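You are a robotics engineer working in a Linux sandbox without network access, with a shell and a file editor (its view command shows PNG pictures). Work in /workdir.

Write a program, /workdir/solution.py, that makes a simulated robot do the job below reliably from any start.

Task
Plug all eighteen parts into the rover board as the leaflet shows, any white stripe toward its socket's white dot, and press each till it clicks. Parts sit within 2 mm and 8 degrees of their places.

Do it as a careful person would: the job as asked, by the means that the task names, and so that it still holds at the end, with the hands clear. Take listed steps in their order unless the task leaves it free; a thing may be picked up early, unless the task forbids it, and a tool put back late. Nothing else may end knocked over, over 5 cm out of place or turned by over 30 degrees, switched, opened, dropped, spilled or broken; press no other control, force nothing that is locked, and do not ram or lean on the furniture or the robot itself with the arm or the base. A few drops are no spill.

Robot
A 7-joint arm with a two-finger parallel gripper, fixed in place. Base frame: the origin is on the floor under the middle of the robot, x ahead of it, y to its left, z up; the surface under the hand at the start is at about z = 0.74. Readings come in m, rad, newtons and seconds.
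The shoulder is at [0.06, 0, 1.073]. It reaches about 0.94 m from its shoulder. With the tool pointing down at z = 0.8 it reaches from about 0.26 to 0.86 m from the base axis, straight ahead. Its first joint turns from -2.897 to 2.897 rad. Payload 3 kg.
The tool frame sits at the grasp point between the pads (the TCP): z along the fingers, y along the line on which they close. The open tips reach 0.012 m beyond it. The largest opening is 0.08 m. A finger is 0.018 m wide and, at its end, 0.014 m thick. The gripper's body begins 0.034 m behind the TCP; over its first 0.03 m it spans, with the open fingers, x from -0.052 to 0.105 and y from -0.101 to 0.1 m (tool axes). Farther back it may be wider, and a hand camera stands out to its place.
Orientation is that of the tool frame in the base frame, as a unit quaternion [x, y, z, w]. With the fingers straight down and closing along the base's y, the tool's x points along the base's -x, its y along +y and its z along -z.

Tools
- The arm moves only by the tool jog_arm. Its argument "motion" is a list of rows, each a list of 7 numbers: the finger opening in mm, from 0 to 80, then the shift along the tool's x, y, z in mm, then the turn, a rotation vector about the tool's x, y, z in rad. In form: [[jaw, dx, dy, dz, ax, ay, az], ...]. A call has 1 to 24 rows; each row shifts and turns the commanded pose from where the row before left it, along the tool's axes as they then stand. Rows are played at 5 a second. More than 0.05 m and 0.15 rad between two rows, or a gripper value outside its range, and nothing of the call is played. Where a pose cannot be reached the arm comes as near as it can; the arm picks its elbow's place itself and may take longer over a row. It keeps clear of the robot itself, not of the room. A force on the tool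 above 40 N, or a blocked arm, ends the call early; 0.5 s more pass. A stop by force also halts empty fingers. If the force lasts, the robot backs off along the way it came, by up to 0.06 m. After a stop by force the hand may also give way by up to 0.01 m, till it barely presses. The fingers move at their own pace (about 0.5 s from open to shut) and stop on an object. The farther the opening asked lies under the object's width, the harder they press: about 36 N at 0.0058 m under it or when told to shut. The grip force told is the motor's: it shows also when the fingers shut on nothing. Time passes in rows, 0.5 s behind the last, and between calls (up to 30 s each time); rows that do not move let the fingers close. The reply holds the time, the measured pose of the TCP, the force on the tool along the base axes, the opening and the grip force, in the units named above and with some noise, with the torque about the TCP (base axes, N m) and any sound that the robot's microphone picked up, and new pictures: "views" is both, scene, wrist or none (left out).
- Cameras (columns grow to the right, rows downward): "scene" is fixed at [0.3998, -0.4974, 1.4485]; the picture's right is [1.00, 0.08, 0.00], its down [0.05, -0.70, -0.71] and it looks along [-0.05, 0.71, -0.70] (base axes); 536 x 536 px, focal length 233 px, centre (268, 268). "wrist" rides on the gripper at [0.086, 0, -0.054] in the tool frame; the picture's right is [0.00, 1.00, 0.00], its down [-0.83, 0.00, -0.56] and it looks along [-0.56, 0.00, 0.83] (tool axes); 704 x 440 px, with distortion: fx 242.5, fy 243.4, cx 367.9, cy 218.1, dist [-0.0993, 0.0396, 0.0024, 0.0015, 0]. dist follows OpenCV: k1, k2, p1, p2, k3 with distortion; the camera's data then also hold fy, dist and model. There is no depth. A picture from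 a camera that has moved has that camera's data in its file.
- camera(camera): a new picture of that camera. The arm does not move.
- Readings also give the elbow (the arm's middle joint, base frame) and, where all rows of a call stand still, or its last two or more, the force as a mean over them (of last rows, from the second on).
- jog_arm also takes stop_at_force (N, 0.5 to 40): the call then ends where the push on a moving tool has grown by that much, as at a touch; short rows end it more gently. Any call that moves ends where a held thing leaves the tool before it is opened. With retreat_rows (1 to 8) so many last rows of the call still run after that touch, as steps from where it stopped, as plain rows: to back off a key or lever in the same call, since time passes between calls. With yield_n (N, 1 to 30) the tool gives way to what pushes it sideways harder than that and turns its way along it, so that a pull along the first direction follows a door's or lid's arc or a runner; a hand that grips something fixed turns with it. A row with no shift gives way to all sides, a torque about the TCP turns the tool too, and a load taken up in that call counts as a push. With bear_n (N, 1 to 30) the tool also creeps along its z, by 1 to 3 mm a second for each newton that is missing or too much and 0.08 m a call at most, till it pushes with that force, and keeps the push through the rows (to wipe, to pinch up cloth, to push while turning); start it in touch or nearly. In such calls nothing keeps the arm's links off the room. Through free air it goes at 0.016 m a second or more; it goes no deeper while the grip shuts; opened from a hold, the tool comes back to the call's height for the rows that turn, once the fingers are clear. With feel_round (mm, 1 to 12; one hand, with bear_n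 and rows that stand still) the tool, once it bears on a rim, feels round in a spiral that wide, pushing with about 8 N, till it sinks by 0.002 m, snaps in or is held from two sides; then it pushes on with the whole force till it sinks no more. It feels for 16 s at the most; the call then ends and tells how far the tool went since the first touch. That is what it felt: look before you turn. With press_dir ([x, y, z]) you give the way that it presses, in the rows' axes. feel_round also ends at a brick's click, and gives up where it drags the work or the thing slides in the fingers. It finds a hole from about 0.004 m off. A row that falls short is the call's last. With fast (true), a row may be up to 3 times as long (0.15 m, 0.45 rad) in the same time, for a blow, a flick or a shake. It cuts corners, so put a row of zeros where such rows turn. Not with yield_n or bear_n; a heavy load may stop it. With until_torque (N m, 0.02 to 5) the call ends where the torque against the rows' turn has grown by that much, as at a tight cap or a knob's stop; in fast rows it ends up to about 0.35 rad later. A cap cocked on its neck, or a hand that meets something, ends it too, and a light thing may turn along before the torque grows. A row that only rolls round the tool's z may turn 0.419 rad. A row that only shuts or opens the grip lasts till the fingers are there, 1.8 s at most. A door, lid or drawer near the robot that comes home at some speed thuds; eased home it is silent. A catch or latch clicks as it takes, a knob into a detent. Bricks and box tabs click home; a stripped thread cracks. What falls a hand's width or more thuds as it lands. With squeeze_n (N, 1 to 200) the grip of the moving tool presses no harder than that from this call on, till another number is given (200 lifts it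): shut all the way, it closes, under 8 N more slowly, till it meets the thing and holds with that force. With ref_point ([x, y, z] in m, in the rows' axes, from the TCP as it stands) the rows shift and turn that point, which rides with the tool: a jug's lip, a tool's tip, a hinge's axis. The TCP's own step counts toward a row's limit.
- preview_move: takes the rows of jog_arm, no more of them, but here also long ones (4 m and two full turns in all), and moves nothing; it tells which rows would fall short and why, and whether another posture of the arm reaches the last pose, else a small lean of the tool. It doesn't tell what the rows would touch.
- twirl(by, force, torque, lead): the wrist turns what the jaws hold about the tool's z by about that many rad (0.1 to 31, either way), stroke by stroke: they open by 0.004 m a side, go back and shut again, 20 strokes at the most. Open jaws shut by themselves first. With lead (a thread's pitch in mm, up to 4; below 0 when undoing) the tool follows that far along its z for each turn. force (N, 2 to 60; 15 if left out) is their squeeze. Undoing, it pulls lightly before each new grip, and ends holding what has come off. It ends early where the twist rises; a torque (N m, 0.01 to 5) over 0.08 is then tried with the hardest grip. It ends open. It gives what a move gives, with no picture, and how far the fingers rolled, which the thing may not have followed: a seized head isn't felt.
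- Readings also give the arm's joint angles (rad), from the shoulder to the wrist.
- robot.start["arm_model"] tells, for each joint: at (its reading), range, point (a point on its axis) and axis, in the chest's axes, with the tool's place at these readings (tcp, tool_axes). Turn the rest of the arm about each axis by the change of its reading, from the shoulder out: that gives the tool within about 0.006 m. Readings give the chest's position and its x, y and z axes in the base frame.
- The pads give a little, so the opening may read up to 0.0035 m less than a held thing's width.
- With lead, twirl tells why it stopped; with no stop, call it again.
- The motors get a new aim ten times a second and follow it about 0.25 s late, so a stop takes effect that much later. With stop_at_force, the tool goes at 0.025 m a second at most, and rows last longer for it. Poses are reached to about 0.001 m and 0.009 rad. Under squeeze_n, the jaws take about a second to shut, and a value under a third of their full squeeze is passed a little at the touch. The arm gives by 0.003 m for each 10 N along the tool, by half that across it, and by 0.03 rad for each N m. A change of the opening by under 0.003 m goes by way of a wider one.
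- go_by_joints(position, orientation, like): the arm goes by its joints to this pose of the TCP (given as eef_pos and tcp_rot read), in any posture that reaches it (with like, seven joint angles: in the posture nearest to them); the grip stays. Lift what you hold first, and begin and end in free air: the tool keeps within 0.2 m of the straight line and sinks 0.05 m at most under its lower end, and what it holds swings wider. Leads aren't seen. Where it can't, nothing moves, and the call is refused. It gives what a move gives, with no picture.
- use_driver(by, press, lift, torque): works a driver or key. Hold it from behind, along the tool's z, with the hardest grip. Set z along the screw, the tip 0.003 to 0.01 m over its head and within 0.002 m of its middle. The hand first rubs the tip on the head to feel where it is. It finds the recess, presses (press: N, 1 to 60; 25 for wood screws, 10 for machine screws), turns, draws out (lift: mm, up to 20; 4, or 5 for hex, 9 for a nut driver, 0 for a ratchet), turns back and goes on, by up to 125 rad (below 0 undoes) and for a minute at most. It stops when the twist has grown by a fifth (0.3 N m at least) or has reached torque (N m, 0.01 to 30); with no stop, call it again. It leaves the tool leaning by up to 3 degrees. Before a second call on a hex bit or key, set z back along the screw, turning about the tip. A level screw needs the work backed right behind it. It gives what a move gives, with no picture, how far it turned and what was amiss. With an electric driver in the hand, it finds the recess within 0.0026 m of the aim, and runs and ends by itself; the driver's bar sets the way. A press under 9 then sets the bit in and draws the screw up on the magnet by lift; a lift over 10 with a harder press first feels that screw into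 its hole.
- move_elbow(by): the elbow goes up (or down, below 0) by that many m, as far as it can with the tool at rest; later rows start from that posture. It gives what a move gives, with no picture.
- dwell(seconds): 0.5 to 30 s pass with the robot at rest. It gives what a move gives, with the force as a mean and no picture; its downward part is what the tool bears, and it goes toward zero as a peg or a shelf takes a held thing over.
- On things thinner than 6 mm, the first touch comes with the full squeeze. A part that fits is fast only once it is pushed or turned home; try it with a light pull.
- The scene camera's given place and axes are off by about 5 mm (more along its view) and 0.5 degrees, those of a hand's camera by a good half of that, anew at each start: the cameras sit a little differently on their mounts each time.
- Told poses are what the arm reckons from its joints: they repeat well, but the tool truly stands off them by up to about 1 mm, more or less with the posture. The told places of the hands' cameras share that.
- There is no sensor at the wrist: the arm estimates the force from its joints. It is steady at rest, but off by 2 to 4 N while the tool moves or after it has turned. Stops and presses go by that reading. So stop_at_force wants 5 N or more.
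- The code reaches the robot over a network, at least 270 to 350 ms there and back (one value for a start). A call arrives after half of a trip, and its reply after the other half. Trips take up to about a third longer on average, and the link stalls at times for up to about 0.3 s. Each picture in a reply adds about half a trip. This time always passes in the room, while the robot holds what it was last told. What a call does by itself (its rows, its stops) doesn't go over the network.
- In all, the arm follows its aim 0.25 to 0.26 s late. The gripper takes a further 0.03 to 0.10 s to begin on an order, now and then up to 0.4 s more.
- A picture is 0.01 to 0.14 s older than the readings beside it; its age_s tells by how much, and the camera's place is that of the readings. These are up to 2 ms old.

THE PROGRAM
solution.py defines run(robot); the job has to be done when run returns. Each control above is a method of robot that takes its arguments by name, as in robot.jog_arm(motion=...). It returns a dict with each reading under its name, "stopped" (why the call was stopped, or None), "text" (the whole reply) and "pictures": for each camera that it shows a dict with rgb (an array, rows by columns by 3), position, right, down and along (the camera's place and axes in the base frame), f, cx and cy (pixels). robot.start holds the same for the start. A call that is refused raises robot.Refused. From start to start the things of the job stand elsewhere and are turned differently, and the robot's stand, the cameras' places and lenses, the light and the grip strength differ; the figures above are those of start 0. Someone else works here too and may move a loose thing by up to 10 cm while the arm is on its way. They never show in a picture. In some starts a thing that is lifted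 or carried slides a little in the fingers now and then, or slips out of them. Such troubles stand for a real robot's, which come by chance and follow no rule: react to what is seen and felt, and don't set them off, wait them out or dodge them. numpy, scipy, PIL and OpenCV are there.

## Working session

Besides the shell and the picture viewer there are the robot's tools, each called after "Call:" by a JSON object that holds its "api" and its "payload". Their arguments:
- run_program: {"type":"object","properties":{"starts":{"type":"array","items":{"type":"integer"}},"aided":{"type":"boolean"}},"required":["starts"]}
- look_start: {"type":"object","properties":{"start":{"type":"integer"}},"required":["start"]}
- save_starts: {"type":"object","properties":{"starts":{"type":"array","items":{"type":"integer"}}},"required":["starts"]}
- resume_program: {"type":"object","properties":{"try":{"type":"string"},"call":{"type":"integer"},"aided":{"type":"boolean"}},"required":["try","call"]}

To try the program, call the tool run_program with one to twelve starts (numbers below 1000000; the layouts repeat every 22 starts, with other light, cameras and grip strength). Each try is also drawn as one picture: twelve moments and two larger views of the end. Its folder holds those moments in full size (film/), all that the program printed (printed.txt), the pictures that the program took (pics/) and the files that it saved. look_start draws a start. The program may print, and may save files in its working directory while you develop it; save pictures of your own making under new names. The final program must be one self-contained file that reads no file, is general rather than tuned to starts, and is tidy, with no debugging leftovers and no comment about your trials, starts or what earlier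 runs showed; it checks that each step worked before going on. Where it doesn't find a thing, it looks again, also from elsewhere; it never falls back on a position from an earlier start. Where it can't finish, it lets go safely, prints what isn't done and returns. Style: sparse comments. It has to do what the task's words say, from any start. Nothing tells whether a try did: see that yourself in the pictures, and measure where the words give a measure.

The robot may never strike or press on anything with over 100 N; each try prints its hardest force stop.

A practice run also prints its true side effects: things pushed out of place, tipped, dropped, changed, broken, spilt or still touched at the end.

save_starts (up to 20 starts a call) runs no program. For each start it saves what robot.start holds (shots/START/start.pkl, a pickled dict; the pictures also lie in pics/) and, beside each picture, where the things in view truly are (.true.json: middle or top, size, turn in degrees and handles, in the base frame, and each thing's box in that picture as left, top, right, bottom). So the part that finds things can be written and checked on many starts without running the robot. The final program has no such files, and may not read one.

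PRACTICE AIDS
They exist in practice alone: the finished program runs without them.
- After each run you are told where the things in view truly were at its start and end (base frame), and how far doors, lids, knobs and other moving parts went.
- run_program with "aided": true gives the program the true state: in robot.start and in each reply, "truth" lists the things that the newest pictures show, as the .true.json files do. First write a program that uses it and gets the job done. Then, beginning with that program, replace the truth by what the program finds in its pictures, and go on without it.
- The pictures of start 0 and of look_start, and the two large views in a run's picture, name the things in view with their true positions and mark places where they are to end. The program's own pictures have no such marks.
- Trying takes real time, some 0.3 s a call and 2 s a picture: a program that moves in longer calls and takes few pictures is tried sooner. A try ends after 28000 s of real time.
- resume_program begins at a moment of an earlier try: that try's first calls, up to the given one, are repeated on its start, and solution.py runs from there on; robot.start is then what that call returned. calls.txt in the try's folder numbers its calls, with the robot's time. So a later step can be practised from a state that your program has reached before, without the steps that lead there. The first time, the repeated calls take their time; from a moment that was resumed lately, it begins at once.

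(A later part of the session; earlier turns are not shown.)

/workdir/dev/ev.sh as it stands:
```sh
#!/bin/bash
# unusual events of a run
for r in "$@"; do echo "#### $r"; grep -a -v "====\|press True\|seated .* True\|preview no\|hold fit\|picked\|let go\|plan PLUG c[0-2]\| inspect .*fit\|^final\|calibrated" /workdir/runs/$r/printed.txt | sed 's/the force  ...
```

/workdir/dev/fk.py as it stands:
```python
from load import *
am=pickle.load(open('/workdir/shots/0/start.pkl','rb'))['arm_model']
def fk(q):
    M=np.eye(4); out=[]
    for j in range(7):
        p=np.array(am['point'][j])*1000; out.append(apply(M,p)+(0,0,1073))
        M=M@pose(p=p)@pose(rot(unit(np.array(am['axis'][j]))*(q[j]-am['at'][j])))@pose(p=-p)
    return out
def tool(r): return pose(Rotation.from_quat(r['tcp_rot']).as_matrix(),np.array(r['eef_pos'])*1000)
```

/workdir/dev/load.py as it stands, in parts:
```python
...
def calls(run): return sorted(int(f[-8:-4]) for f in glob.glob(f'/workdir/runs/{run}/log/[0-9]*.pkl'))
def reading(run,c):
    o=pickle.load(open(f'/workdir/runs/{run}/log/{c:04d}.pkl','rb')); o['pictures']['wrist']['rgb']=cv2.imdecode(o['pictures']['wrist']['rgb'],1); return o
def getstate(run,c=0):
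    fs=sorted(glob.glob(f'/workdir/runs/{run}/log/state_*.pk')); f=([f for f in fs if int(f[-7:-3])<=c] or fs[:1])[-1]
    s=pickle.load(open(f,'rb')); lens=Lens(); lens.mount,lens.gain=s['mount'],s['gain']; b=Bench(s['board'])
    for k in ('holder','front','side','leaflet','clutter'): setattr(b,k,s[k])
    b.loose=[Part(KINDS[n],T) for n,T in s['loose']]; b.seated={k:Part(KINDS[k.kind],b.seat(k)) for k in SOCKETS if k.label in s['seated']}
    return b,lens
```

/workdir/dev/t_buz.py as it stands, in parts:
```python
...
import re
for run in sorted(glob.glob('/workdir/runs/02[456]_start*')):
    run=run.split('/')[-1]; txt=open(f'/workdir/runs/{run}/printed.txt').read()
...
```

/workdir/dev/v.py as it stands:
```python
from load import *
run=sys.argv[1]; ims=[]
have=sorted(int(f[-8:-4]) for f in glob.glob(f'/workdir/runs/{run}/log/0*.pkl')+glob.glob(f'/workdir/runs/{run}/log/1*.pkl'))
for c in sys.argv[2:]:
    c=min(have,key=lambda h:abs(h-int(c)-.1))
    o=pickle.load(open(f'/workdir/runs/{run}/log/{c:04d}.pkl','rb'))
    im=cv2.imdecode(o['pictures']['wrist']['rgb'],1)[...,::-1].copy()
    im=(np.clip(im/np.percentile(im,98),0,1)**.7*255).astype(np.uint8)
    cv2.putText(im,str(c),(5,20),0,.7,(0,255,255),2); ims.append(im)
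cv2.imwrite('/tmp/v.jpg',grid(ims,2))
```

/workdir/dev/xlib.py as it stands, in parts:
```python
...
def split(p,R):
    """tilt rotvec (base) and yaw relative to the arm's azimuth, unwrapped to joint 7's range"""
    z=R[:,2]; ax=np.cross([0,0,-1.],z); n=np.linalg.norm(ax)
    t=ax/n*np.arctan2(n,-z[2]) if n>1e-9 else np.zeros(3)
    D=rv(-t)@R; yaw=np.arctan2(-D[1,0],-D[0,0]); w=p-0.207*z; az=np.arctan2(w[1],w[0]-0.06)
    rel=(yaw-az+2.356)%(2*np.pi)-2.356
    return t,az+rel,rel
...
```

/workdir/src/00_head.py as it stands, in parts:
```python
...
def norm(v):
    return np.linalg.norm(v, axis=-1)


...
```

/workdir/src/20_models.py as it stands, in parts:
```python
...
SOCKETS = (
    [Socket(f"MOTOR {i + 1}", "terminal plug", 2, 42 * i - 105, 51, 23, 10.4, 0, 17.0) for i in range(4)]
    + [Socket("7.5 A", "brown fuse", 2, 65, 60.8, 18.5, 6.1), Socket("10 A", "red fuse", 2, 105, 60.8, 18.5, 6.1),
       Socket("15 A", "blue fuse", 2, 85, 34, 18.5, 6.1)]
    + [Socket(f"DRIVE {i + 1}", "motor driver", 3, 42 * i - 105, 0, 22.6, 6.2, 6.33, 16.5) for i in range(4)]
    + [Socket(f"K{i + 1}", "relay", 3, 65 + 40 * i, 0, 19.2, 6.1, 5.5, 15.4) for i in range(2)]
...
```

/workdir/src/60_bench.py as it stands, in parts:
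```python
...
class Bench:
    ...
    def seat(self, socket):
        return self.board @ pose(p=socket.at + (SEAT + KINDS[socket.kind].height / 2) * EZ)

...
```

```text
truly, at the start (base frame, m): controller module middle [0.504, 0.218, 0.749], turned 51.0 degrees; gyro module middle [0.238, 0.726, 0.748], turned -28.0 degrees; radio module middle [0.498, 0.438, 0.752], turned 18.0 degrees; regulator module middle [0.635, 0.234, 0.751], turned 157.0 degrees; buzzer module middle [0.333, 0.554, 0.755], turned -62.0 degrees; motor driver module middle [0.183, 0.657, 0.748], turned -119.0 degrees; motor driver module middle [0.418, 0.557, 0.748], turned -62.0 degrees; motor driver module middle [0.532, 0.323, 0.758], turned -138.0 degrees; motor driver module middle [0.373, 0.375, 0.758], turned 138.0 degrees; relay middle [0.525, 0.389, 0.748], turned 166.0 degrees; relay middle [0.357, 0.649, 0.751], turned 56.0 degrees; terminal plug middle [0.194, 0.697, 0.75], turned 48.0 degrees; terminal plug middle [0.418, 0.385, 0.757], turned 26.0 degrees; terminal plug middle [0.359, 0.723, 0.75], turned -47.0 degrees; terminal plug middle [0.465, 0.159, 0.75], turned -30.0 degrees; brown fuse middle [0.301, 0.498, 0.75], turned 80.0 degrees
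truly, at the end (base frame, m): controller module middle [0.448, 0.611, 0.772], turned -57.0 degrees; gyro module middle [0.48, 0.561, 0.773], turned -58.0 degrees; radio module middle [0.506, 0.519, 0.775], turned -58.0 degrees; regulator module middle [0.531, 0.479, 0.775], turned -58.0 degrees; buzzer module middle [0.552, 0.445, 0.773], turned 123.0 degrees; motor driver module middle [0.55, 0.543, 0.775], turned -58.0 degrees; motor driver module middle [0.527, 0.578, 0.775], turned -58.0 degrees; motor driver module middle [0.483, 0.649, 0.775], turned -58.0 degrees; motor driver module middle [0.505, 0.614, 0.774], turned -58.0 degrees; relay middle [0.595, 0.472, 0.775], turned -58.0 degrees; relay middle [0.574, 0.505, 0.775], turned -58.0 degrees; terminal plug middle [0.57, 0.606, 0.773], turned -58.0 degrees; terminal plug middle [0.526, 0.677, 0.773], turned -57.0 degrees; terminal plug middle [0.548, 0.641, 0.773], turned -58.0 degrees; terminal plug middle [0.593, 0.57, 0.774], turned -58.0 degrees; brown fuse middle [0.625, 0.538, 0.774], turned -58.0 degrees
= MCU
[807 2018s r2194]  inspect [ 271. -212.    8.] controller [ 271. -212.    9.] tilt 3 fit 0.79  4
[808 2018s r2200]  plan PLUG c0.4 axx slant 0 pick 3 goal 0 lv1 hold 0.97 -> [-91. -50.  32.] tilt 0 
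[818 2048s r2210]  picked w 45.1/45.2
[820 2058s r2218]  hold fit [-0.5 -0.2 -0.   0.   0.3 -0. ] w 45.1 
[836 2083s r2232]  press True 6.7/0 6.3/2 5.5/3 5.3/4 4.1/6 3.8/7 3.0/9 2.9/9 2.8/10 2.8/10 -0.2/9* -0.2/4 -0.2/2 xy [ 0.2 -0.1]
[838 2086s r2235]  seated MCU True 1 [ 0.   0.5 -0.3  1.2 -0.2  0.9] 
[838 2086s r2235] ==== GYRO
[842 2104s r2247]  inspect [-300. -166.    9.] gyro [-300. -166.    8.] tilt 1 fit 0.75  3
[843 2104s r2249]  plan PLUG c0.0 axy slant 0 pick 1 goal 0 lv1 hold 0.58 -> [-32. -50.  32.] tilt 0 
[851 2125s r2255]  picked w 15.9/16.6
[852 2129s r2258]  hold fit [-1.5  0.6 -0.6 -0.   0.1  0. ] w 15.9 
[869 2155s r2273]  press True 7.7/0 6.5/1 5.2/2 4.8/4 4.6/6 4.5/7 4.4/7 3.6/9 3.0/8 2.6/9 2.5/10 0.2/9* 0.1/3 0.1/2 xy [-0.5 -0.1]
[871 2158s r2276]  seated GYRO True 1 [ 1.5  0.2  1.8 -0.7 -0.1  0. ] 
[871 2158s r2276] ==== RADIO
[875 2174s r2292]  inspect [  82. -100.   12.] radio [  82. -100.   12.] tilt 1 fit 0.59  2
[876 2174s r2297]  plan PLUG c0.7 axy slant 0 pick 1 goal 0 lv0 hold 0.57 -> [ 17. -50.  35.] tilt 0 
[884 2196s r2304]  picked w 15.9/16.3
[885 2200s r2308]  hold fit [ 0.3  0.5  0.1 -0.1 -0.   0.1] w 15.9 
[905 2231s r2327]  press True 7.6/0 6.3/2 5.2/3 5.0/5 4.7/6 4.2/7 4.0/8 3.2/9 3.0/10 2.7/12 2.5/12 0.5/10* 0.5/9 -0.4/10 -0.6/6 -0.6/3 -0.6/1 xy [-0.1 -0.3]
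[907 2234s r2329]  seated RADIO True 1 [ 0.3  0.4 -0.5 -0.1  0.  -0.3] 
[907 2234s r2329] ==== 5 V
[911 2251s r2339]  inspect [327. -93.  10.] regulator [327. -92.  11.] tilt 1 fit 0.73  1
[912 2251s r2341]  plan PLUG c0.0 axy slant 0 pick 1 goal 0 lv1 hold 0.56 -> [ 65. -50.  34.] tilt 0 
[922 2275s r2349]  picked w 16.6/17.2
[924 2282s r2354]  hold fit [-0.7  0.6 -0.3 -0.1  0.   0.1] w 16.6 
[939 2306s r2368]  press True 7.2/0 6.6/1 5.6/3 5.1/5 5.0/6 4.0/7 4.0/7 3.7/9 3.3/10 3.1/10 0.5/8* 0.5/2 xy [-0.1  0. ]
[941 2310s r2371]  seated 5 V True 1 [ 1.4  0.3  1.4  1.2 -0.4  0.2] 
[947 2334s r2387]  seated 15 A False 3 [-0.5 -0.3 -0.5 -8.3  1.7  1.4] 
[950 2346s r2395]  seated MOTOR 4 True 3 [ 0.6 -0.1  1.6 -0.5  0.2  0.1] 
[951 2355s r2401] end rss 278 cpu 413
final MOTOR 1  | MOTOR 2  | MOTOR 3  | MOTOR 4  | 7.5 A  | 10 A  | 15 A  | DRIVE 1  | DRIVE 2  | DRIVE 3  | DRIVE 4  | K1  | K2  | MCU  | GYRO  | RADIO  | 5 V  | BUZZER 
all eighteen parts are plugged in

start 22: the program ran to its end; ended at 1985 s after 847 calls; force stops 0; side effects: none; picture: runs/028_start22/film.png
truly, at the start (base frame, m): controller module middle [0.492, 0.401, 0.754], turned 1.0 degrees; gyro module middle [0.253, 0.823, 0.748], turned 128.0 degrees; radio module middle [0.643, 0.351, 0.752], turned 15.0 degrees; regulator module middle [0.495, 0.221, 0.751], turned -6.0 degrees; buzzer module middle [0.404, 0.44, 0.755], turned 5.0 degrees; motor driver module middle [0.181, 0.601, 0.748], turned -50.0 degrees; motor driver module middle [0.29, 0.76, 0.75], turned 41.0 degrees; motor driver module middle [0.263, 0.626, 0.758], turned -99.0 degrees; motor driver module middle [0.361, 0.465, 0.758], turned -134.0 degrees; relay middle [0.221, 0.524, 0.751],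 turned 13.0 degrees; relay middle [0.361, 0.31, 0.751], turned -68.0 degrees; terminal plug middle [0.47, 0.457, 0.75], turned 167.0 degrees; terminal plug middle [0.598, 0.25, 0.75], turned -134.0 degrees; terminal plug middle [0.437, 0.349, 0.757], turned 24.0 degrees; brown fuse middle [0.416, 0.766, 0.75], turned -4.0 degrees; red fuse middle [0.665, 0.402, 0.75], turned -66.0 degrees
truly, at the end (base frame, m): controller module middle [0.413, 0.646, 0.773], turned -58.0 degrees; gyro module middle [0.444, 0.596, 0.772], turned -57.0 degrees; radio module middle [0.47, 0.555, 0.776], turned -58.0 degrees; regulator module middle [0.496, 0.515, 0.774], turned -58.0 degrees; buzzer module middle [0.517, 0.48, 0.773], turned 123.0 degrees; motor driver module middle [0.515, 0.578, 0.775], turned -58.0 degrees; motor driver module middle [0.492, 0.614, 0.776], turned -58.0 degrees; motor driver module middle [0.469, 0.649, 0.774], turned -58.0 degrees; motor driver module middle [0.448, 0.684, 0.775], turned -57.0 degrees; relay middle [0.538, 0.541, 0.775], turned -58.0 degrees; relay middle [0.559, 0.507, 0.775], turned -58.0 degrees; terminal plug middle [0.49, 0.712, 0.774], turned -58.0 degrees; terminal plug middle [0.558, 0.605, 0.774], turned -58.0 degrees; terminal plug middle [0.513, 0.676, 0.774], turned -58.0 degrees; terminal plug middle [0.535, 0.641, 0.773], turned -58.0 degrees; brown fuse middle [0.589, 0.574, 0.773], turned -59.0 degrees
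6
[691 1637s r1828]  hold fit [ 0.   0.5 -0.1 -0.1 -0.1  0.2] w 18.2 
[711 1667s r1845]  press True 7.3/0 6.4/1 4.9/3 4.4/4 4.2/6 3.8/8 3.6/8 3.1/9 2.7/9 2.3/10 2.2/10 2.0/11 0.7/11* 0.2/10 -0.1/5 -0.1/5 -0.1/2 xy [-0.4 -0.3]
[713 1670s r1847]  seated MCU True 1 [ 1.4  0.3  1.3  1.  -0.7 -0. ] 
[713 1670s r1847] ==== GYRO
[716 1679s r1867]  inspect [-326.  -91.    9.] gyro [-326.  -92.    7.] tilt 1 fit 0.71  3
[717 1679s r1883]  plan move c4.2 axy slant 35 pick 35c goal 35c lv1 hold 0.60 -> [239. -11.   8.] tilt 0 
[726 1713s r1892]  picked w 16.3/16.6
[728 1722s r1899]  hold fit [-0.7  0.1 -0.3 -0.  -0.2  0.1] w 16.3 
[735 1733s r1905]  let go 23.4/1 21.5/0 20.6/-1 20.1/3 20.1/5
[741 1756s r1921]  inspect [239. -11.   8.] gyro [239. -11.   8.] tilt 1 fit 0.84  3
[742 1756s r1922]  plan PLUG c0.0 axy slant 0 pick 1 goal 0 lv1 hold 0.58 -> [-32. -50.  32.] tilt 0 
[752 1783s r1931]  picked w 16.0/16.6
[754 1790s r1936]  hold fit [-1.   0.4 -0.4  0.1  0.2 -0. ] w 16.0 
[771 1816s r1949]  press True 7.0/0 6.4/1 5.5/3 5.1/5 4.5/6 3.9/7 3.3/9 2.9/10 2.8/10 0.6/8* -0.3/8 -0.3/4 -0.3/3 -0.3/1 xy [ 0.1 -0.4]
[773 1819s r1952]  seated GYRO True 1 [ 1.5  0.2  0.6 -0.5 -0.4  0.4] 
[773 1819s r1952] ==== RADIO
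[777 1836s r1964]  inspect [282. -12.  12.] radio [282. -12.  12.] tilt 1 fit 0.60  2
[778 1836s r1966]  plan PLUG c0.0 axy slant 0 pick 1 goal 0 lv1 hold 0.57 -> [ 17. -50.  35.] tilt 0 
[786 1854s r1972]  picked w 16.0/16.3
[787 1858s r1975]  hold fit [ 1.3  0.5  0.5  0.1 -0.2  0.1] w 16.0 
[803 1882s r1988]  press True 7.5/0 6.8/1 5.4/2 4.9/4 4.6/6 4.1/7 4.0/7 2.8/10 2.3/11 2.5/10 -0.3/10* -0.3/6 -0.3/2 xy [ 0.1 -0.2]
[805 1885s r1994]  seated RADIO True 1 [ 0.4  0.2  0.6 -1.2  1.3 -0. ] 
[805 1885s r1994] ==== 5 V
[809 1901s r2003]  inspect [ 314. -207.   11.] regulator [ 313. -206.   11.] tilt 1 fit 0.63  1
[810 1901s r2004]  plan PLUG c0.0 axy slant 0 pick 1 goal 0 lv1 hold 0.56 -> [ 65. -50.  34.] tilt 0 
[818 1918s r2011]  picked w 16.8/17.2
[819 1922s r2013]  hold fit [ 0.4  0.4  0.2 -0.  -0.1  0. ] w 16.8 
[837 1948s r2025]  press True 7.4/0 6.1/1 5.2/3 5.0/4 4.6/6 4.2/7 3.7/9 3.6/9 3.0/9 2.6/11 2.6/11 0.4/8* -0.9/8 -0.9/4 -0.9/2 xy [ 0.2 -0.3]
[839 1952s r2027]  seated 5 V True 1 [ 0.6  0.6  0.2 -0.2 -1.1  0.7] 
[846 1982s r2046] end rss 281 cpu 310
final MOTOR 1  | MOTOR 2  | MOTOR 3  | MOTOR 4  | 7.5 A  | 10 A  | 15 A  | DRIVE 1  | DRIVE 2  | DRIVE 3  | DRIVE 4  | K1  | K2  | MCU  | GYRO  | RADIO  | 5 V  | BUZZER 
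all eighteen parts are plugged in

start 36: the program ran to its end; ended at 1601 s after 727 calls; force stops 0; side effects: none; picture: runs/028_start36/film.png
truly, at the start (base frame, m): controller module middle [0.489, 0.193, 0.755], turned 80.0 degrees; gyro module middle [0.319, 0.487, 0.755], turned -55.0 degrees; radio module middle [0.754, 0.287, 0.752], turned 131.0 degrees; regulator module middle [0.431, 0.342, 0.758], turned 134.0 degrees; buzzer module middle [0.449, 0.74, 0.749], turned -124.0 degrees; motor driver module middle [0.258, 0.719, 0.751], turned 98.0 degrees; motor driver module middle [0.666, 0.338, 0.751], turned 151.0 degrees; motor driver module middle [0.215, 0.6, 0.751], turned 148.0 degrees; motor driver module middle [0.533, 0.388, 0.751], turned 33.0 degrees; relay middle [0.296, 0.442, 0.751], turned 162.0 degrees; relay middle [0.376, 0.726, 0.751], turned 179.0 degrees; terminal plug middle [0.462, 0.68, 0.75], turned 36.0 degrees; terminal plug middle [0.351, 0.363, 0.75], turned -143.0 degrees; terminal plug middle [0.177, 0.666, 0.75], turned -13.0 degrees; terminal plug middle [0.62, 0.198, 0.75], turned -8.0 degrees; red fuse middle [0.64, 0.365, 0.75], turned 173.0 degrees
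truly, at the end (base frame, m): controller module middle [0.483, 0.575, 0.773], turned -58.0 degrees; gyro module middle [0.515, 0.525, 0.772], turned -58.0 degrees; radio module middle [0.541, 0.484, 0.776], turned -58.0 degrees; regulator module middle [0.567, 0.443, 0.775], turned -58.0 degrees; buzzer module middle [0.588, 0.409, 0.773], turned -58.0 degrees; motor driver module middle [0.541, 0.578, 0.775], turned -58.0 degrees; motor driver module middle [0.563, 0.543, 0.775], turned -58.0 degrees; motor driver module middle [0.585, 0.507, 0.775], turned -58.0 degrees; motor driver module middle [0.518, 0.614, 0.775], turned -58.0 degrees; relay middle [0.609, 0.47, 0.775], turned -58.0 degrees; relay middle [0.63, 0.436, 0.775], turned -58.0 degrees; terminal plug middle [0.584, 0.606, 0.774], turned -58.0 degrees; terminal plug middle [0.606, 0.57, 0.773], turned -58.0 degrees; terminal plug middle [0.629, 0.534, 0.774], turned -58.0 degrees; terminal plug middle [0.561, 0.641, 0.773], turned -58.0 degrees; brown fuse middle [0.661, 0.503, 0.773], turned 122.0 degrees
1519]  inspect [ 237. -249.   14.] controller [ 237. -249.   14.] tilt 19 fit 0.74  4
[574 1238s r1526]  plan PLUG c0.8 axx slant 10 pick 14 goal 10 lv1 hold 0.99 -> [-91. -50.  32.] tilt 0 
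[583 1264s r1535]  picked w 45.4/45.2
[585 1273s r1545]  hold fit [-1.   0.1 -0.5  0.5  0.3 -0.3] w 45.1 
[603 1300s r1558]  press True 7.3/0 6.1/1 5.5/3 4.8/4 4.7/6 4.0/8 3.8/8 3.8/8 3.0/9 2.7/9 1.0/8* 0.9/7 0.0/9 0.0/4 0.0/2 xy [-0.6  0.2]
[605 1304s r1560]  seated MCU True 1 [ 0.   0.3  1.   5.7  1.6 -1.9] 
[605 1304s r1560] ==== GYRO
[609 1321s r1587]  inspect [-104. -236.   15.] gyro [-104. -236.   15.] tilt 1 fit 0.82  3
[610 1321s r1593]  plan PLUG c0.0 axy slant 0 pick 1 goal 0 lv1 hold 0.58 -> [-32. -50.  32.] tilt 0 
[620 1347s r1602]  picked w 16.1/16.6
[621 1350s r1606]  hold fit [-0.7  0.3 -0.3  0.   0.1  0.1] w 16.1 
[641 1379s r1619]  press True 7.3/0 6.9/1 5.5/2 4.9/4 4.4/6 4.3/6 3.0/8 3.0/8 2.7/9 2.1/10 2.0/10 0.3/7* 0.2/7 -0.7/7 -0.7/5 -0.7/3 -0.8/1 xy [-0.1 -0.1]
[643 1383s r1621]  seated GYRO True 1 [ 1.9 -0.1  1.2 -0.2 -0.5  0.2] 
[643 1383s r1621] ==== RADIO
[647 1400s r1632]  inspect [298.  25.  12.] radio [297.  26.  12.] tilt 0 fit 0.61  2
[648 1400s r1635]  plan PLUG c0.0 axy slant 0 pick 0 goal 0 lv1 hold 0.57 -> [ 17. -50.  35.] tilt 0 
[657 1424s r1643]  picked w 16.1/16.3
[659 1431s r1649]  hold fit [ 1.6  0.4  0.7  0.1 -0.  -0.1] w 16.1 
[677 1458s r1662]  press True 7.4/0 6.1/0 4.8/2 4.2/4 4.0/5 3.4/6 2.7/8 2.7/10 2.2/10 0.3/8* 0.3/7 -0.1/7 -0.2/5 -0.2/3 -0.2/1 xy [-0.  -0.2]
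[679 1462s r1664]  seated RADIO True 1 [ 0.6  0.3  0.7 -2.   0.1 -0.3] 
[679 1462s r1664] ==== 5 V
[683 1477s r1687]  inspect [  79. -218.   18.] regulator [  79. -218.   17.] tilt 2 fit 0.61  1
[684 1477s r1693]  plan PLUG c0.0 axy slant 0 pick 2 goal 0 lv1 hold 0.56 -> [ 65. -50.  34.] tilt 0 
[695 1510s r1703]  picked w 17.0/17.2
[697 1518s r1710]  hold fit [0.5 0.5 0.1 0.  0.  0.1] w 17.0 
[713 1542s r1721]  press True 7.9/0 6.8/1 5.5/1 4.4/2 4.2/4 3.6/6 3.1/7 2.9/8 2.5/8 2.4/9 1.9/10 -0.5/7* -0.5/2 xy [-0.4  0.1]
[715 1546s r1724]  seated 5 V True 1 [ 1.4  0.7  1.5 -0.3 -0.2  0.5] 
[721 1572s r1741]  seated 7.5 A False 3 [ 0.3 -0.4 -1.  -9.8 -0.2  0.1] 
[725 1588s r1752]  seated 10 A True 3 [ 0.3  0.5 -0.2  6.  -0.2 -0.2] 
[726 1599s r1778] end rss 278 cpu 232
final MOTOR 1  | MOTOR 2  | MOTOR 3  | MOTOR 4  | 7.5 A  | 10 A  | 15 A  | DRIVE 1  | DRIVE 2  | DRIVE 3  | DRIVE 4  | K1  | K2  | MCU  | GYRO  | RADIO  | 5 V  | BUZZER 
all eighteen parts are plugged in
```

```bash
cd /workdir/dev; W=150 ./ev.sh 028_start{20,21,40,72,32,56,39,29,22,36} | grep -v "plan move c[0-9]\.\|plan PLUG\|survey 18\|seated .* False 1\|holder rise 2\|^all\|end rss" | head -120
```

```text
#### 028_start20
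[44 161s r622]    ! row 24: the held thing left the tool; the command ['stopped in row 24: the held thing left the tool; the commanded pose is now the
7.5 A: the arm was stopped on its way
[53 180s r659]  plan pinch c18.5 axx slant 90 pick 26c goal 25c lv0 hold 0.56 -> [116. -32.  24.] tilt 90 
[77 248s r742]  plan pinch c17.3 axx slant 88 pick 26c goal 26c lv1 hold 0.44 -> [ 227. -188.   10.] tilt 90 
[519 1249s r1519]  plan move c20.2 axx slant 105 pick 6 goal 15c lv0 hold 0.60 -> [ 191. -137.   15.] tilt 90 
[544 1337s r1587]  DOUBT
[590 1468s r1674]    ! row 12: the held thing left the tool; the command ['stopped in row 12: the held thing left the tool; the commanded pose is now 
DRIVE 4: the arm was stopped on its way
[599 1492s r1750]  inspect [105. -75.  32.] NOTHING 8
[700 1755s r1953]  plan pinch c13.2 axy slant 24 pick 26c goal 24c lv1 hold 1.00 -> [-229. -185.   19.] tilt 0 
[835 2081s r2115]    ! row 9: the held thing left the tool; the commande ['stopped in row 9: the held thing left the tool; the commanded pose is now t
MCU: the arm was stopped on its way
[844 2104s r2138]  inspect [  83. -140.   10.] NOTHING 4
[848 2130s r2177]  plan pinch c41.7 axy slant 140 pick 26c goal 26c lv1 hold 0.66 -> [ 185. -188.   17.] tilt 148 
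MCU: the fingers did not close on it properly
[867 2193s r2212]  plan pinch c50.2 axy slant 176 pick 0 goal 0 lv1 hold 0.87 -> [  29. -176.   18.] tilt 176 
[877 2228s r2224]    ! row 17: the held thing left the tool; the command ['stopped in row 17: the held thing left the tool; the commanded pose is now 
MCU: the arm was stopped on its way
[885 2246s r2263]  inspect [  50. -160.   10.] NOTHING 4
#### 028_start21
#### 028_start40
[532 1215s r1565]  plan pinch c15.3 axx slant 37 pick 40 goal 37 lv1 hold 1.00 -> [-268. -113.   11.] tilt 0 
[535 1247s r1570]  DOUBT
[540 1266s r1601]  inspect [-323.   -7.   10.] NOTHING 7
[641 1534s r1872]  inspect [-121.  -66.   23.] NOTHING 4
#### 028_start72
7.5 A: the fingers did not close on it properly
[80 250s r783]  DOUBT
[152 416s r913]  press False 7.2/0 6.3/-1 5.3/0 4.0/2 3.6/4 3.4/7 2.8/8 2.1/7 1.9/8 1.0/9 0.4/10 0.0/11 -0.4/10 -1.3/11 -2.6/11 -2.6/5 -2.5/1 xy [-2.2
[170 445s r934]  press False 7.3/0 6.5/0 4.7/-1 3.4/-0 2.2/-0 1.0/1 0.1/3 -0.3/4 -0.5/5 -1.7/6 -3.5/6 -3.6/3 -3.6/1 xy [-1.3  0.4]
[184 468s r953]  press False 7.0/0 6.0/-0 4.8/-0 3.4/-0 1.1/0 0.4/0 -0.9/1 -1.9/1 -4.1/1 xy [-1.6 -0.2]
[199 492s r970]  press False 7.4/0 6.5/0 5.2/-0 3.1/1 1.9/1 0.6/1 -1.1/2 -2.0/3 -3.1/5 -3.0/2 xy [-1.3 -1.2]
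[213 514s r988]  press False 7.6/0 5.4/-1 4.6/-1 3.0/-2 1.7/-0 0.5/0 -0.5/2 -0.9/1 -2.6/1 xy [-1.7  2. ]
[231 543s r1009]  press False 7.2/0 6.0/1 4.6/0 3.4/1 1.3/0 0.4/1 -0.1/2 -0.4/4 -0.9/5 -1.4/6 -1.8/8 -4.3/8 -4.0/2 xy [-1.7  0. ]
[244 564s r1026]  press False 7.5/0 6.2/-0 5.0/0 2.7/1 1.9/0 0.6/-1 -1.1/-0 -2.4/-0 xy [-1.4 -0.5]
10 A: it does not go in
[248 569s r1030]  PUT AWAY
[265 611s r1085]  plan move c11.3 axx slant 90 pick 1 goal 0 lv0 hold 0.55 -> [113. -68.  24.] tilt 90 
[316 759s r1184]  DOUBT
[690 1612s r1861]  plan move c19.9 axx slant 90 pick 21 goal 0 lv1 hold 0.67 -> [  83. -194.   15.] tilt 90 
#### 028_start32
[201 477s r980]  plan pinch c13.8 axy slant 34 pick 34 goal 34 lv1 hold 1.00 -> [-190.  -80.   10.] tilt 0 
[660 1460s r1748]  plan move c23.4 axy slant 145 pick 23c goal 55 lv0 hold 0.37 -> [ 188. -137.   17.] tilt 90 
#### 028_start56
[78 222s r745]    ! row 9: the held thing left the tool; the commande ['stopped in row 9: the held thing left the tool; the commanded pose is now the 
10 A: the arm was stopped on its way
[87 241s r784]  plan pinch c18.4 axx slant 84 pick 26 goal 26 lv1 hold 0.38 -> [ 233. -185.   11.] tilt 85 
[506 1202s r1525]  plan move c10.2 axx slant 90 pick 1 goal 1 lv1 hold 0.43 -> [116. -26.  30.] tilt 90 
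#### 028_start39
[586 1321s r1607]  plan move c16.5 axy slant 155 pick 24c goal 65 lv0 hold 0.21 -> [-268. -263.    8.] tilt 90 
#### 028_start29
[34 124s r627]  plan move c11.0 axx slant 120 pick 31 goal 30 lv0 hold 0.12 -> [ 233. -182.   10.] tilt 90 
[46 166s r656]    ! row 18: the held thing left the tool; the command ['stopped in row 18: the held thing left the tool; the commanded pose is now the
7.5 A: the arm was stopped on its way
[54 184s r687]  inspect [  57. -204.   10.] NOTHING 18
[59 209s r734]  plan pinch c19.3 axx slant 91 pick 0 goal 1 lv1 hold 0.27 -> [-163. -188.   10.] tilt 90 
[125 394s r906]    ! row 13: the held thing left the tool; the command ['stopped in row 13: the held thing left the tool; the commanded pose is now th
7.5 A: the arm was stopped on its way
[133 414s r929]  inspect [46. 28. 32.] NOTHING 18
[160 500s r1001]  DOUBT
[502 1243s r1587]    ! row 2: the force on the tool passed its limit at  [] [102.2 -71.3  41.8] [-2.2 -1.2  7.7] [ 1.1  0.8 -0.4  1.8  0.4  0.6 -1.8]
[568 1417s r1818]  plan move c20.8 axx slant 115 pick 25 goal 25 lv1 hold 0.76 -> [221. -29.   8.] tilt 90 
[595 1507s r1896]  plan move c20.7 axx slant 95 pick 4 goal 4 lv1 hold 0.69 -> [284. -29.   8.] tilt 91 
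[947 2334s r2387]  seated 15 A False 3 [-0.5 -0.3 -0.5 -8.3  1.7  1.4] 
#### 028_start22
[401 909s r1260]  plan move c19.0 axy slant 95 pick 10 goal 5 lv1 hold 0.61 -> [116.  22.  32.] tilt 90 
#### 028_start36
[721 1572s r1741]  seated 7.5 A False 3 [ 0.3 -0.4 -1.  -9.8 -0.2  0.1] 
```

View /workdir/runs/028_start29/film.png

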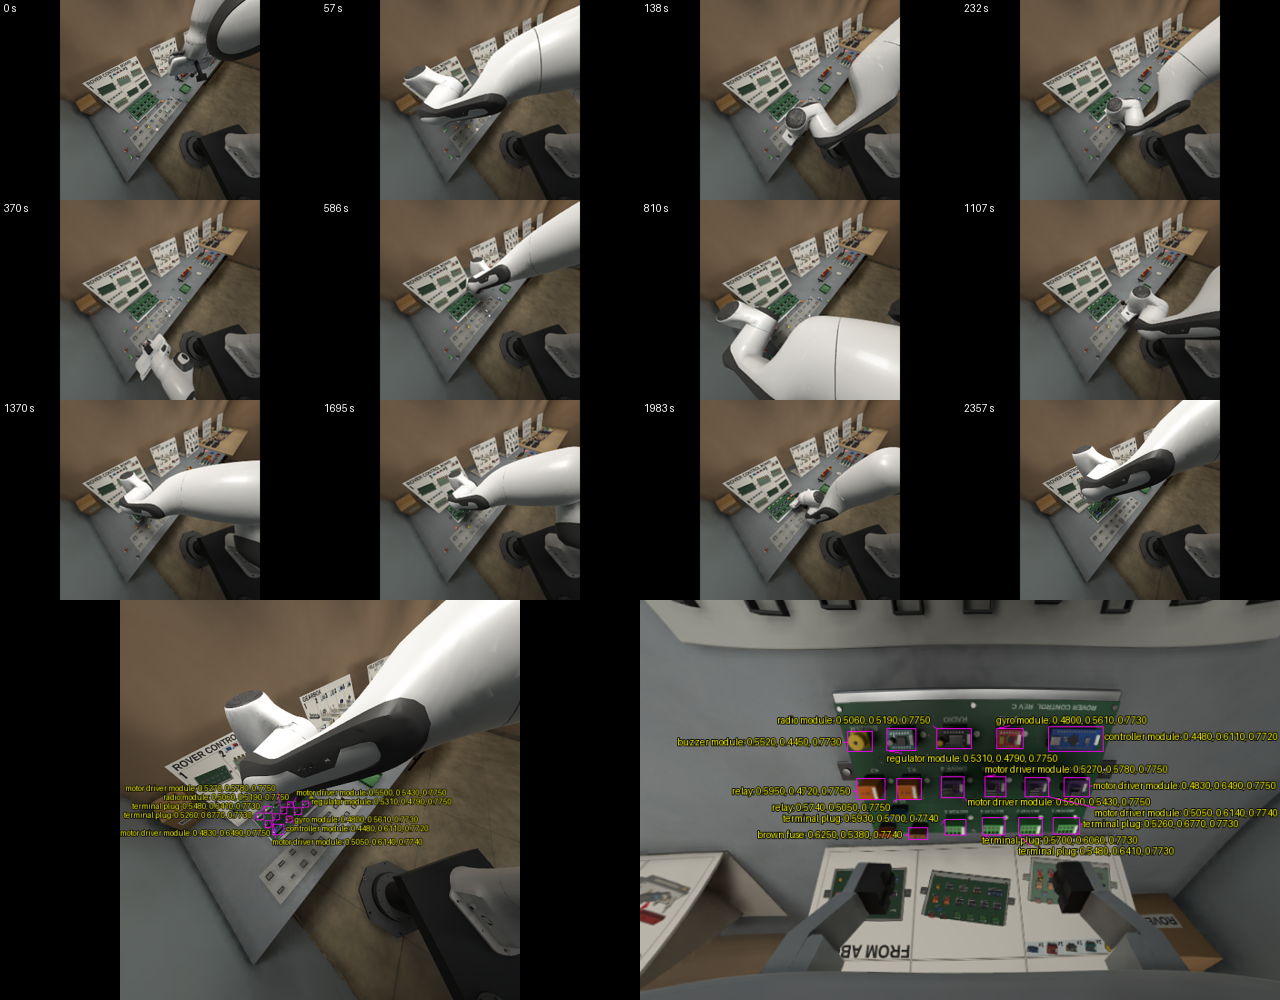

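```bash
cd /workdir/runs; grep -a -A14 "^\[48[0-9]\|^\[49[0-9]" 028_start29/printed.txt | cut -c1-210 | head -24; echo; grep -a "^\[1[0-9][0-9] \|^\[2[0-9][0-9] " 028_start72/printed.txt | cut -c1-200 | grep -v "press False" | sed -n 3,34p
```

```text
[480 1175s r1500]  seated DRIVE 2 True 1 [ 0.7  0.1  0.5 -0.4  0.1 -0.1] 
[480 1175s r1500] ==== DRIVE 3
[484 1192s r1528]  inspect [ -61. -104.    8.] motor driver [ -61. -104.    8.] tilt 90 fit 0.54  9
[485 1192s r1573]  plan move c8.9 axx slant 90 pick 1 goal 0 lv1 hold 0.42 -> [101. -71.  30.] tilt 90 
[493 1227s r1579]  picked w 20.0/20.6
[494 1231s r1583]  hold fit [ 0.1  0.2 -0.1 -0.  -0.1  0. ] w 20.0 
[502 1243s r1587]    ! stopped in row 2: the force on the tool passed its limit at  [] [102.2 -71.3  41.8] [-2.2 -1.2  7.7] [ 1.1  0.8 -0.4  1.8  0.4  0.6 -1.8]
[506 1256s r1621]  inspect [101. -71.  29.] motor driver [101. -71.  30.] tilt 91 fit 0.61  9
[507 1256s r1637]  plan move c5.4 axx slant 50 pick 41c goal 50 lv1 hold 0.25 -> [173.  31.  12.] tilt 0 
[517 1288s r1644]  picked w 20.0/20.6
[519 1299s r1651]  hold fit [-0.7 -0.5 -0.4 -0.2  0.2  0.1] w 20.0 
[527 1312s r1656]  let go 17.3/-0 16.7/-0 16.3/1 16.2/3 16.2/6
[534 1338s r1699]  inspect [173.  31.  12.] motor driver [173.  31.  11.] tilt 0 fit 0.58  9
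[535 1338s r1702]  plan PLUG c0.0 axy slant 0 pick 0 goal 0 lv1 hold 0.58 -> [-21.   0.  35.] tilt 0 
[543 1365s r1708]  picked w 15.2/16.0
[544 1370s r1714]  hold fit [ 0.4 -0.4  0.2 -0.2  0.   0.1] w 15.2 
[561 1396s r1727]  press True 7.5/0 6.3/-0 5.9/1 4.8/2 4.3/5 3.9/6 3.0/7 3.0/7 2.8/8 2.2/10 1.8/9 -0.5/8* -0.5/4 -0.5/2 xy [-0.4 -1. ]
[563 1400s r1729]  seated DRIVE 3 True 1 [ 1.5 -0.1  1.3  2.2 -1.   0.5] 
[563 1400s r1729] ==== DRIVE 4
[567 1417s r1760]  inspect [-271. -249.    8.] motor driver [-270. -249.    8.] tilt 90 fit 0.58  8

[115 335s r855] ==== 10 A
[118 349s r867]  inspect [ 270. -121.    9.] red fuse [ 270. -121.    8.] tilt 90 fit 0.85  17
[119 349s r869]  plan PLUG c4.3 axy slant 55 pick 35c goal 55 lv1 hold 0.39 -> [105.  61.  33.] tilt 0 
[129 374s r881]  picked w 5.3/5.0
[132 386s r890]  hold fit [-0.4  0.  -0.2  0.   0.  -0. ] w 5.3 
[154 420s r918]  hold fit [ 0.1 -0.  -0.4  0.  31.  -0. ] w 5.3 
[172 449s r939]  hold fit [-1.   0.  -0.4 -0.   0.   0. ] w 5.3 
[186 472s r957]  hold fit [-0.7 -0.  -0.3  0.   0.  -0. ] w 5.3 
[201 496s r974]  hold fit [-0.4 -0.  -0.2  0.   0.  -0. ] w 5.3 
[215 518s r993]  hold fit [ 0.2 -0.   0.1  0.   0.  -0. ] w 5.3 
[233 547s r1013]  hold fit [-2.3 -0.  -1.  -0.   0.  -0. ] w 5.5 
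[248 569s r1030]  PUT AWAY
[259 595s r1050]  let go 25.6/0 24.3/-0 24.3/0 24.3/-0 22.5/1
[264 611s r1069]  inspect [161.  37.   7.] red fuse [163.  51.   2.] tilt 90 fit 1.02  17
[265 611s r1085]  plan move c11.3 axx slant 90 pick 1 goal 0 lv0 hold 0.55 -> [113. -68.  24.] tilt 90 
[273 640s r1093]  picked w 17.8/18.4
[274 646s r1098]  hold fit [ 0.  -1.1  0.   0.   0.1 -0.1] w 17.8 
[283 660s r1107]  let go 36.3/-0 34.9/1 34.3/1 34.2/2 34.0/6
[289 681s r1123]  inspect [113. -68.  23.] red fuse [113. -67.  24.] tilt 91 fit 1.16  17
[290 681s r1137]  plan move c6.7 axx slant 90 pick 1 goal 0 lv1 hold 0.68 -> [-193. -233.   10.] tilt 90 
[299 714s r1148]  picked w 17.8/18.4
```

```bash
cd /workdir/dev; sed -n 493,505p ../runs/028_start29/calls.txt | cut -c1-160; ls ../runs/028_start29/log | grep "^049\|^050"; python3 - <<'E'
from fk import *
for c in (494,503):
    try: r=reading('028_start29',c); print(c,r['text'][:400])
    except Exception as e: print(e)
E
python3 v.py 028_start29 494 503 504
```

```text
493 1227.1 s jog_arm
494 1231.0 s jog_arm
495 1233.4 s jog_arm
496 1234.8 s jog_arm
497 1236.3 s jog_arm
498 1237.7 s jog_arm
499 1239.2 s jog_arm
500 1240.6 s jog_arm
501 1242.0 s jog_arm
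502 1243.1 s jog_arm
503 1245.2 s jog_arm
504 1247.5 s jog_arm
505 1252.3 s jog_arm
0494.pkl
0503.pkl
0504.pkl
0505.pkl
0506.pkl
0509.pkl
494 time: 1231.0
eef_pos: [0.5327, 0.4351, 0.8063]
tcp_rot: [0.904, -0.428, 0.001, 0.0]
ft_force: [-0.6, 1.8, -0.4]
mean force: [-0.75, 1.35, -0.05]
moment: [-0.01, 0.09, -0.22]
width: 0.02
grasp_force: 33.3
joint angles: [1.117, 0.71, -0.394, 1.827, 0.405, 0.684, -1.766]
elbow: [0.204, 0.2229, 1.2632]
joints allow a turn about the tool's z of: [4.189, -2.618]
chest position: [0.0, -0.0001, 1.0731]
ch
503 time: 1245.2
eef_pos: [0.5327, 0.4365, 0.8095]
tcp_rot: [0.902, -0.432, 0.001, -0.002]
ft_force: [-1.0, 0.5, -0.6]
mean force: [-0.97, 0.33, -0.63]
moment: [-0.09, -0.17, -0.32]
width: 0.0259
grasp_force: 0.0
joint angles: [1.126, 0.707, -0.401, 1.827, 0.41, 0.686, -1.759]
elbow: [0.2022, 0.2229, 1.2641]
joints allow a turn about the tool's z of: [4.189, -2.618]
chest position: [-0.0001, -0.0001, 
```

View /tmp/v.jpg

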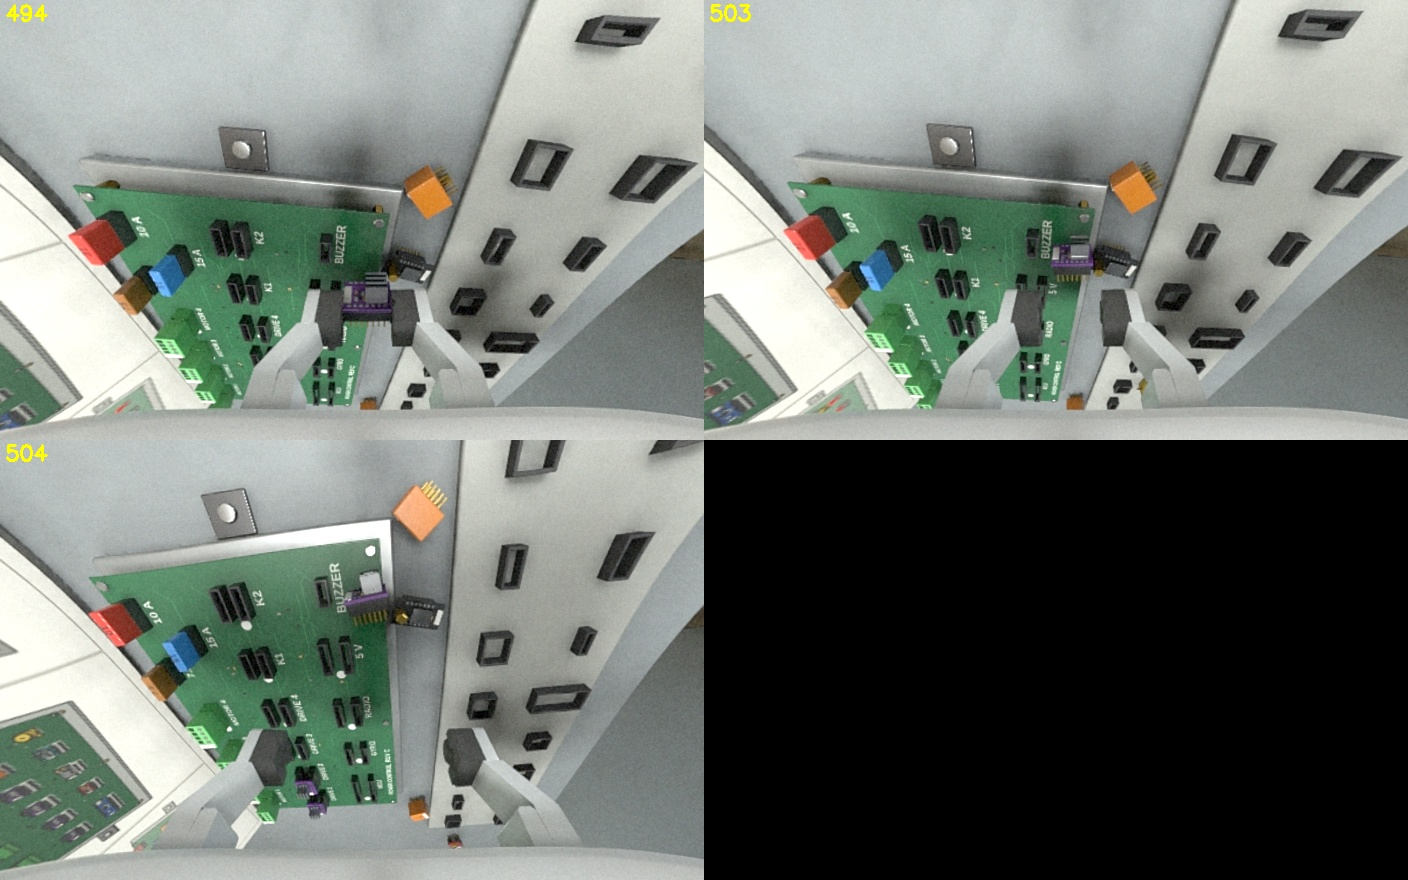

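```bash
cd /workdir/dev; cat > t_tilt.py <<'E'
from fk import *
D=collections.defaultdict(list)
for run in sorted(glob.glob('/workdir/runs/02[456]_start*')):
    run=run.split('/')[-1]; cs=calls(run); b,_=getstate(run,cs[-1]); seen={}
    for c in cs[-9:]:
        r=reading(run,c)
        for t in r.get('truth',[]):
            if 'centre' not in t: continue
            p=np.array(t['centre'])*1000
            for s in SOCKETS:
                if norm(b.seat(s)[:3,3]-p)<6 and t['name'].replace(' module','')==s.kind: seen[s]=t
    for s,t in seen.items():
        D[s.kind].append((t['tilt'],(t['yaw']+58+45)%90-45,run))
for k,v in D.items(): print(k,len(v),'tilt',sorted(x[0] for x in v)[-8:],'yaw',sorted(abs(x[1]) for x in v)[-4:],max(v)[2])
E
python3 t_tilt.py
```

```text
motor driver 81 tilt [1, 1, 2, 2, 2, 3, 4, 4] yaw [45.0, 45.0, 45.0, 45.0] 025_start11
terminal plug 84 tilt [2, 2, 2, 2, 2, 3, 3, 4] yaw [45.0, 45.0, 45.0, 45.0] 026_start15
brown fuse 21 tilt [1, 1, 2, 2, 2, 2, 4, 4] yaw [1.0, 1.0, 45.0, 45.0] 025_start6
red fuse 13 tilt [1, 1, 2, 2, 2, 4, 4, 4] yaw [1.0, 1.0, 44.0, 45.0] 025_start17
blue fuse 10 tilt [1, 1, 2, 2, 2, 3, 3, 4] yaw [1.0, 1.0, 1.0, 44.0] 025_start4
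controller 20 tilt [1, 1, 1, 2, 2, 3, 3, 3] yaw [1.0, 1.0, 45.0, 45.0] 026_start6
gyro 20 tilt [1, 1, 1, 1, 2, 2, 3, 3] yaw [1.0, 1.0, 45.0, 45.0] 026_start50
radio 20 tilt [0, 1, 1, 1, 1, 1, 1, 2] yaw [1.0, 1.0, 44.0, 45.0] 025_start12
buzzer 20 tilt [1, 1, 1, 2, 2, 3, 4, 6] yaw [6.0, 7.0, 44.0, 45.0] 025_start6
relay 39 tilt [1, 1, 1, 1, 1, 1, 3, 3] yaw [45.0, 45.0, 45.0, 45.0] 025_start6
regulator 20 tilt [0, 0, 1, 1, 1, 1, 1, 5] yaw [1.0, 1.0, 45.0, 45.0] 026_start6
```

```bash
cd /workdir/dev; grep -a "^\[5[2-9][0-9] \|^K2" ../runs/028_start40/printed.txt | cut -c1-190 | head -24; ls ../runs/028_start40/ov | grep "^05[2-6]"
```

```text
[526 1202s r1497]  press True 7.2/0 6.2/0 6.0/1 4.5/3 4.3/6 4.0/8 3.6/7 2.7/9 2.7/7 2.4/9 2.0/11 0.6/10* -0.1/8 -0.2/5 -0.2/2 xy [-0.2 -0.3]
[528 1206s r1500]  seated K1 True 1 [ 1.1  0.5  1.2 -1.9  2.9 -0.2] 
[528 1206s r1500] ==== K2
[531 1215s r1521]  inspect [-323.   -6.   10.] relay [-323.   -7.   10.] tilt 3 fit 0.96  7
[532 1215s r1565]  plan pinch c15.3 axx slant 37 pick 40 goal 37 lv1 hold 1.00 -> [-268. -113.   11.] tilt 0 
[535 1247s r1570]  DOUBT
[540 1266s r1601]  inspect [-323.   -7.   10.] NOTHING 7
[543 1282s r1616]  inspect [-322.  -77.   10.] relay [-321.  -77.   10.] tilt 3 fit 1.02  7
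[544 1282s r1617]  plan PLUG c1.1 axx slant 15 pick 18c goal 15c lv1 hold 0.76 -> [105.   0.  35.] tilt 0 
[553 1303s r1624]  picked w 19.2/19.4
[554 1309s r1628]  hold fit [-0.5  0.5 -0.2 -0.1  0.   0. ] w 19.2 
[570 1334s r1639]  press True 7.6/0 6.2/1 5.2/3 5.0/5 4.5/6 3.6/9 3.6/9 3.3/9 3.1/10 2.5/11 0.7/9* 0.0/8 0.0/2 xy [-0.2 -0.3]
[572 1338s r1642]  seated K2 True 1 [-0.2  0.9  0.2 -0.4  0.7 -0.3] 
[572 1338s r1642] ==== BUZZER
[576 1356s r1658]  inspect [ 121. -283.    9.] buzzer [ 122. -283.    9.] tilt 179 fit 0.96  6
[577 1356s r1679]  plan move c7.1 axy slant 160 pick 20c goal 70 lv1 hold 0.88 -> [119. -65.  29.] tilt 90 
[585 1383s r1685]  picked w 15.0/15.5
[588 1396s r1693]  hold fit [-1.3 -0.7 -0.6 -0.  -0.1 -0. ] w 15.0 
[597 1410s r1698]  let go 37.3/-2 35.8/-1 35.8/0 35.2/1 35.1/5
0531_see.jpg
0535_doubt.jpg
0543_see.jpg
0554_hold.jpg
```

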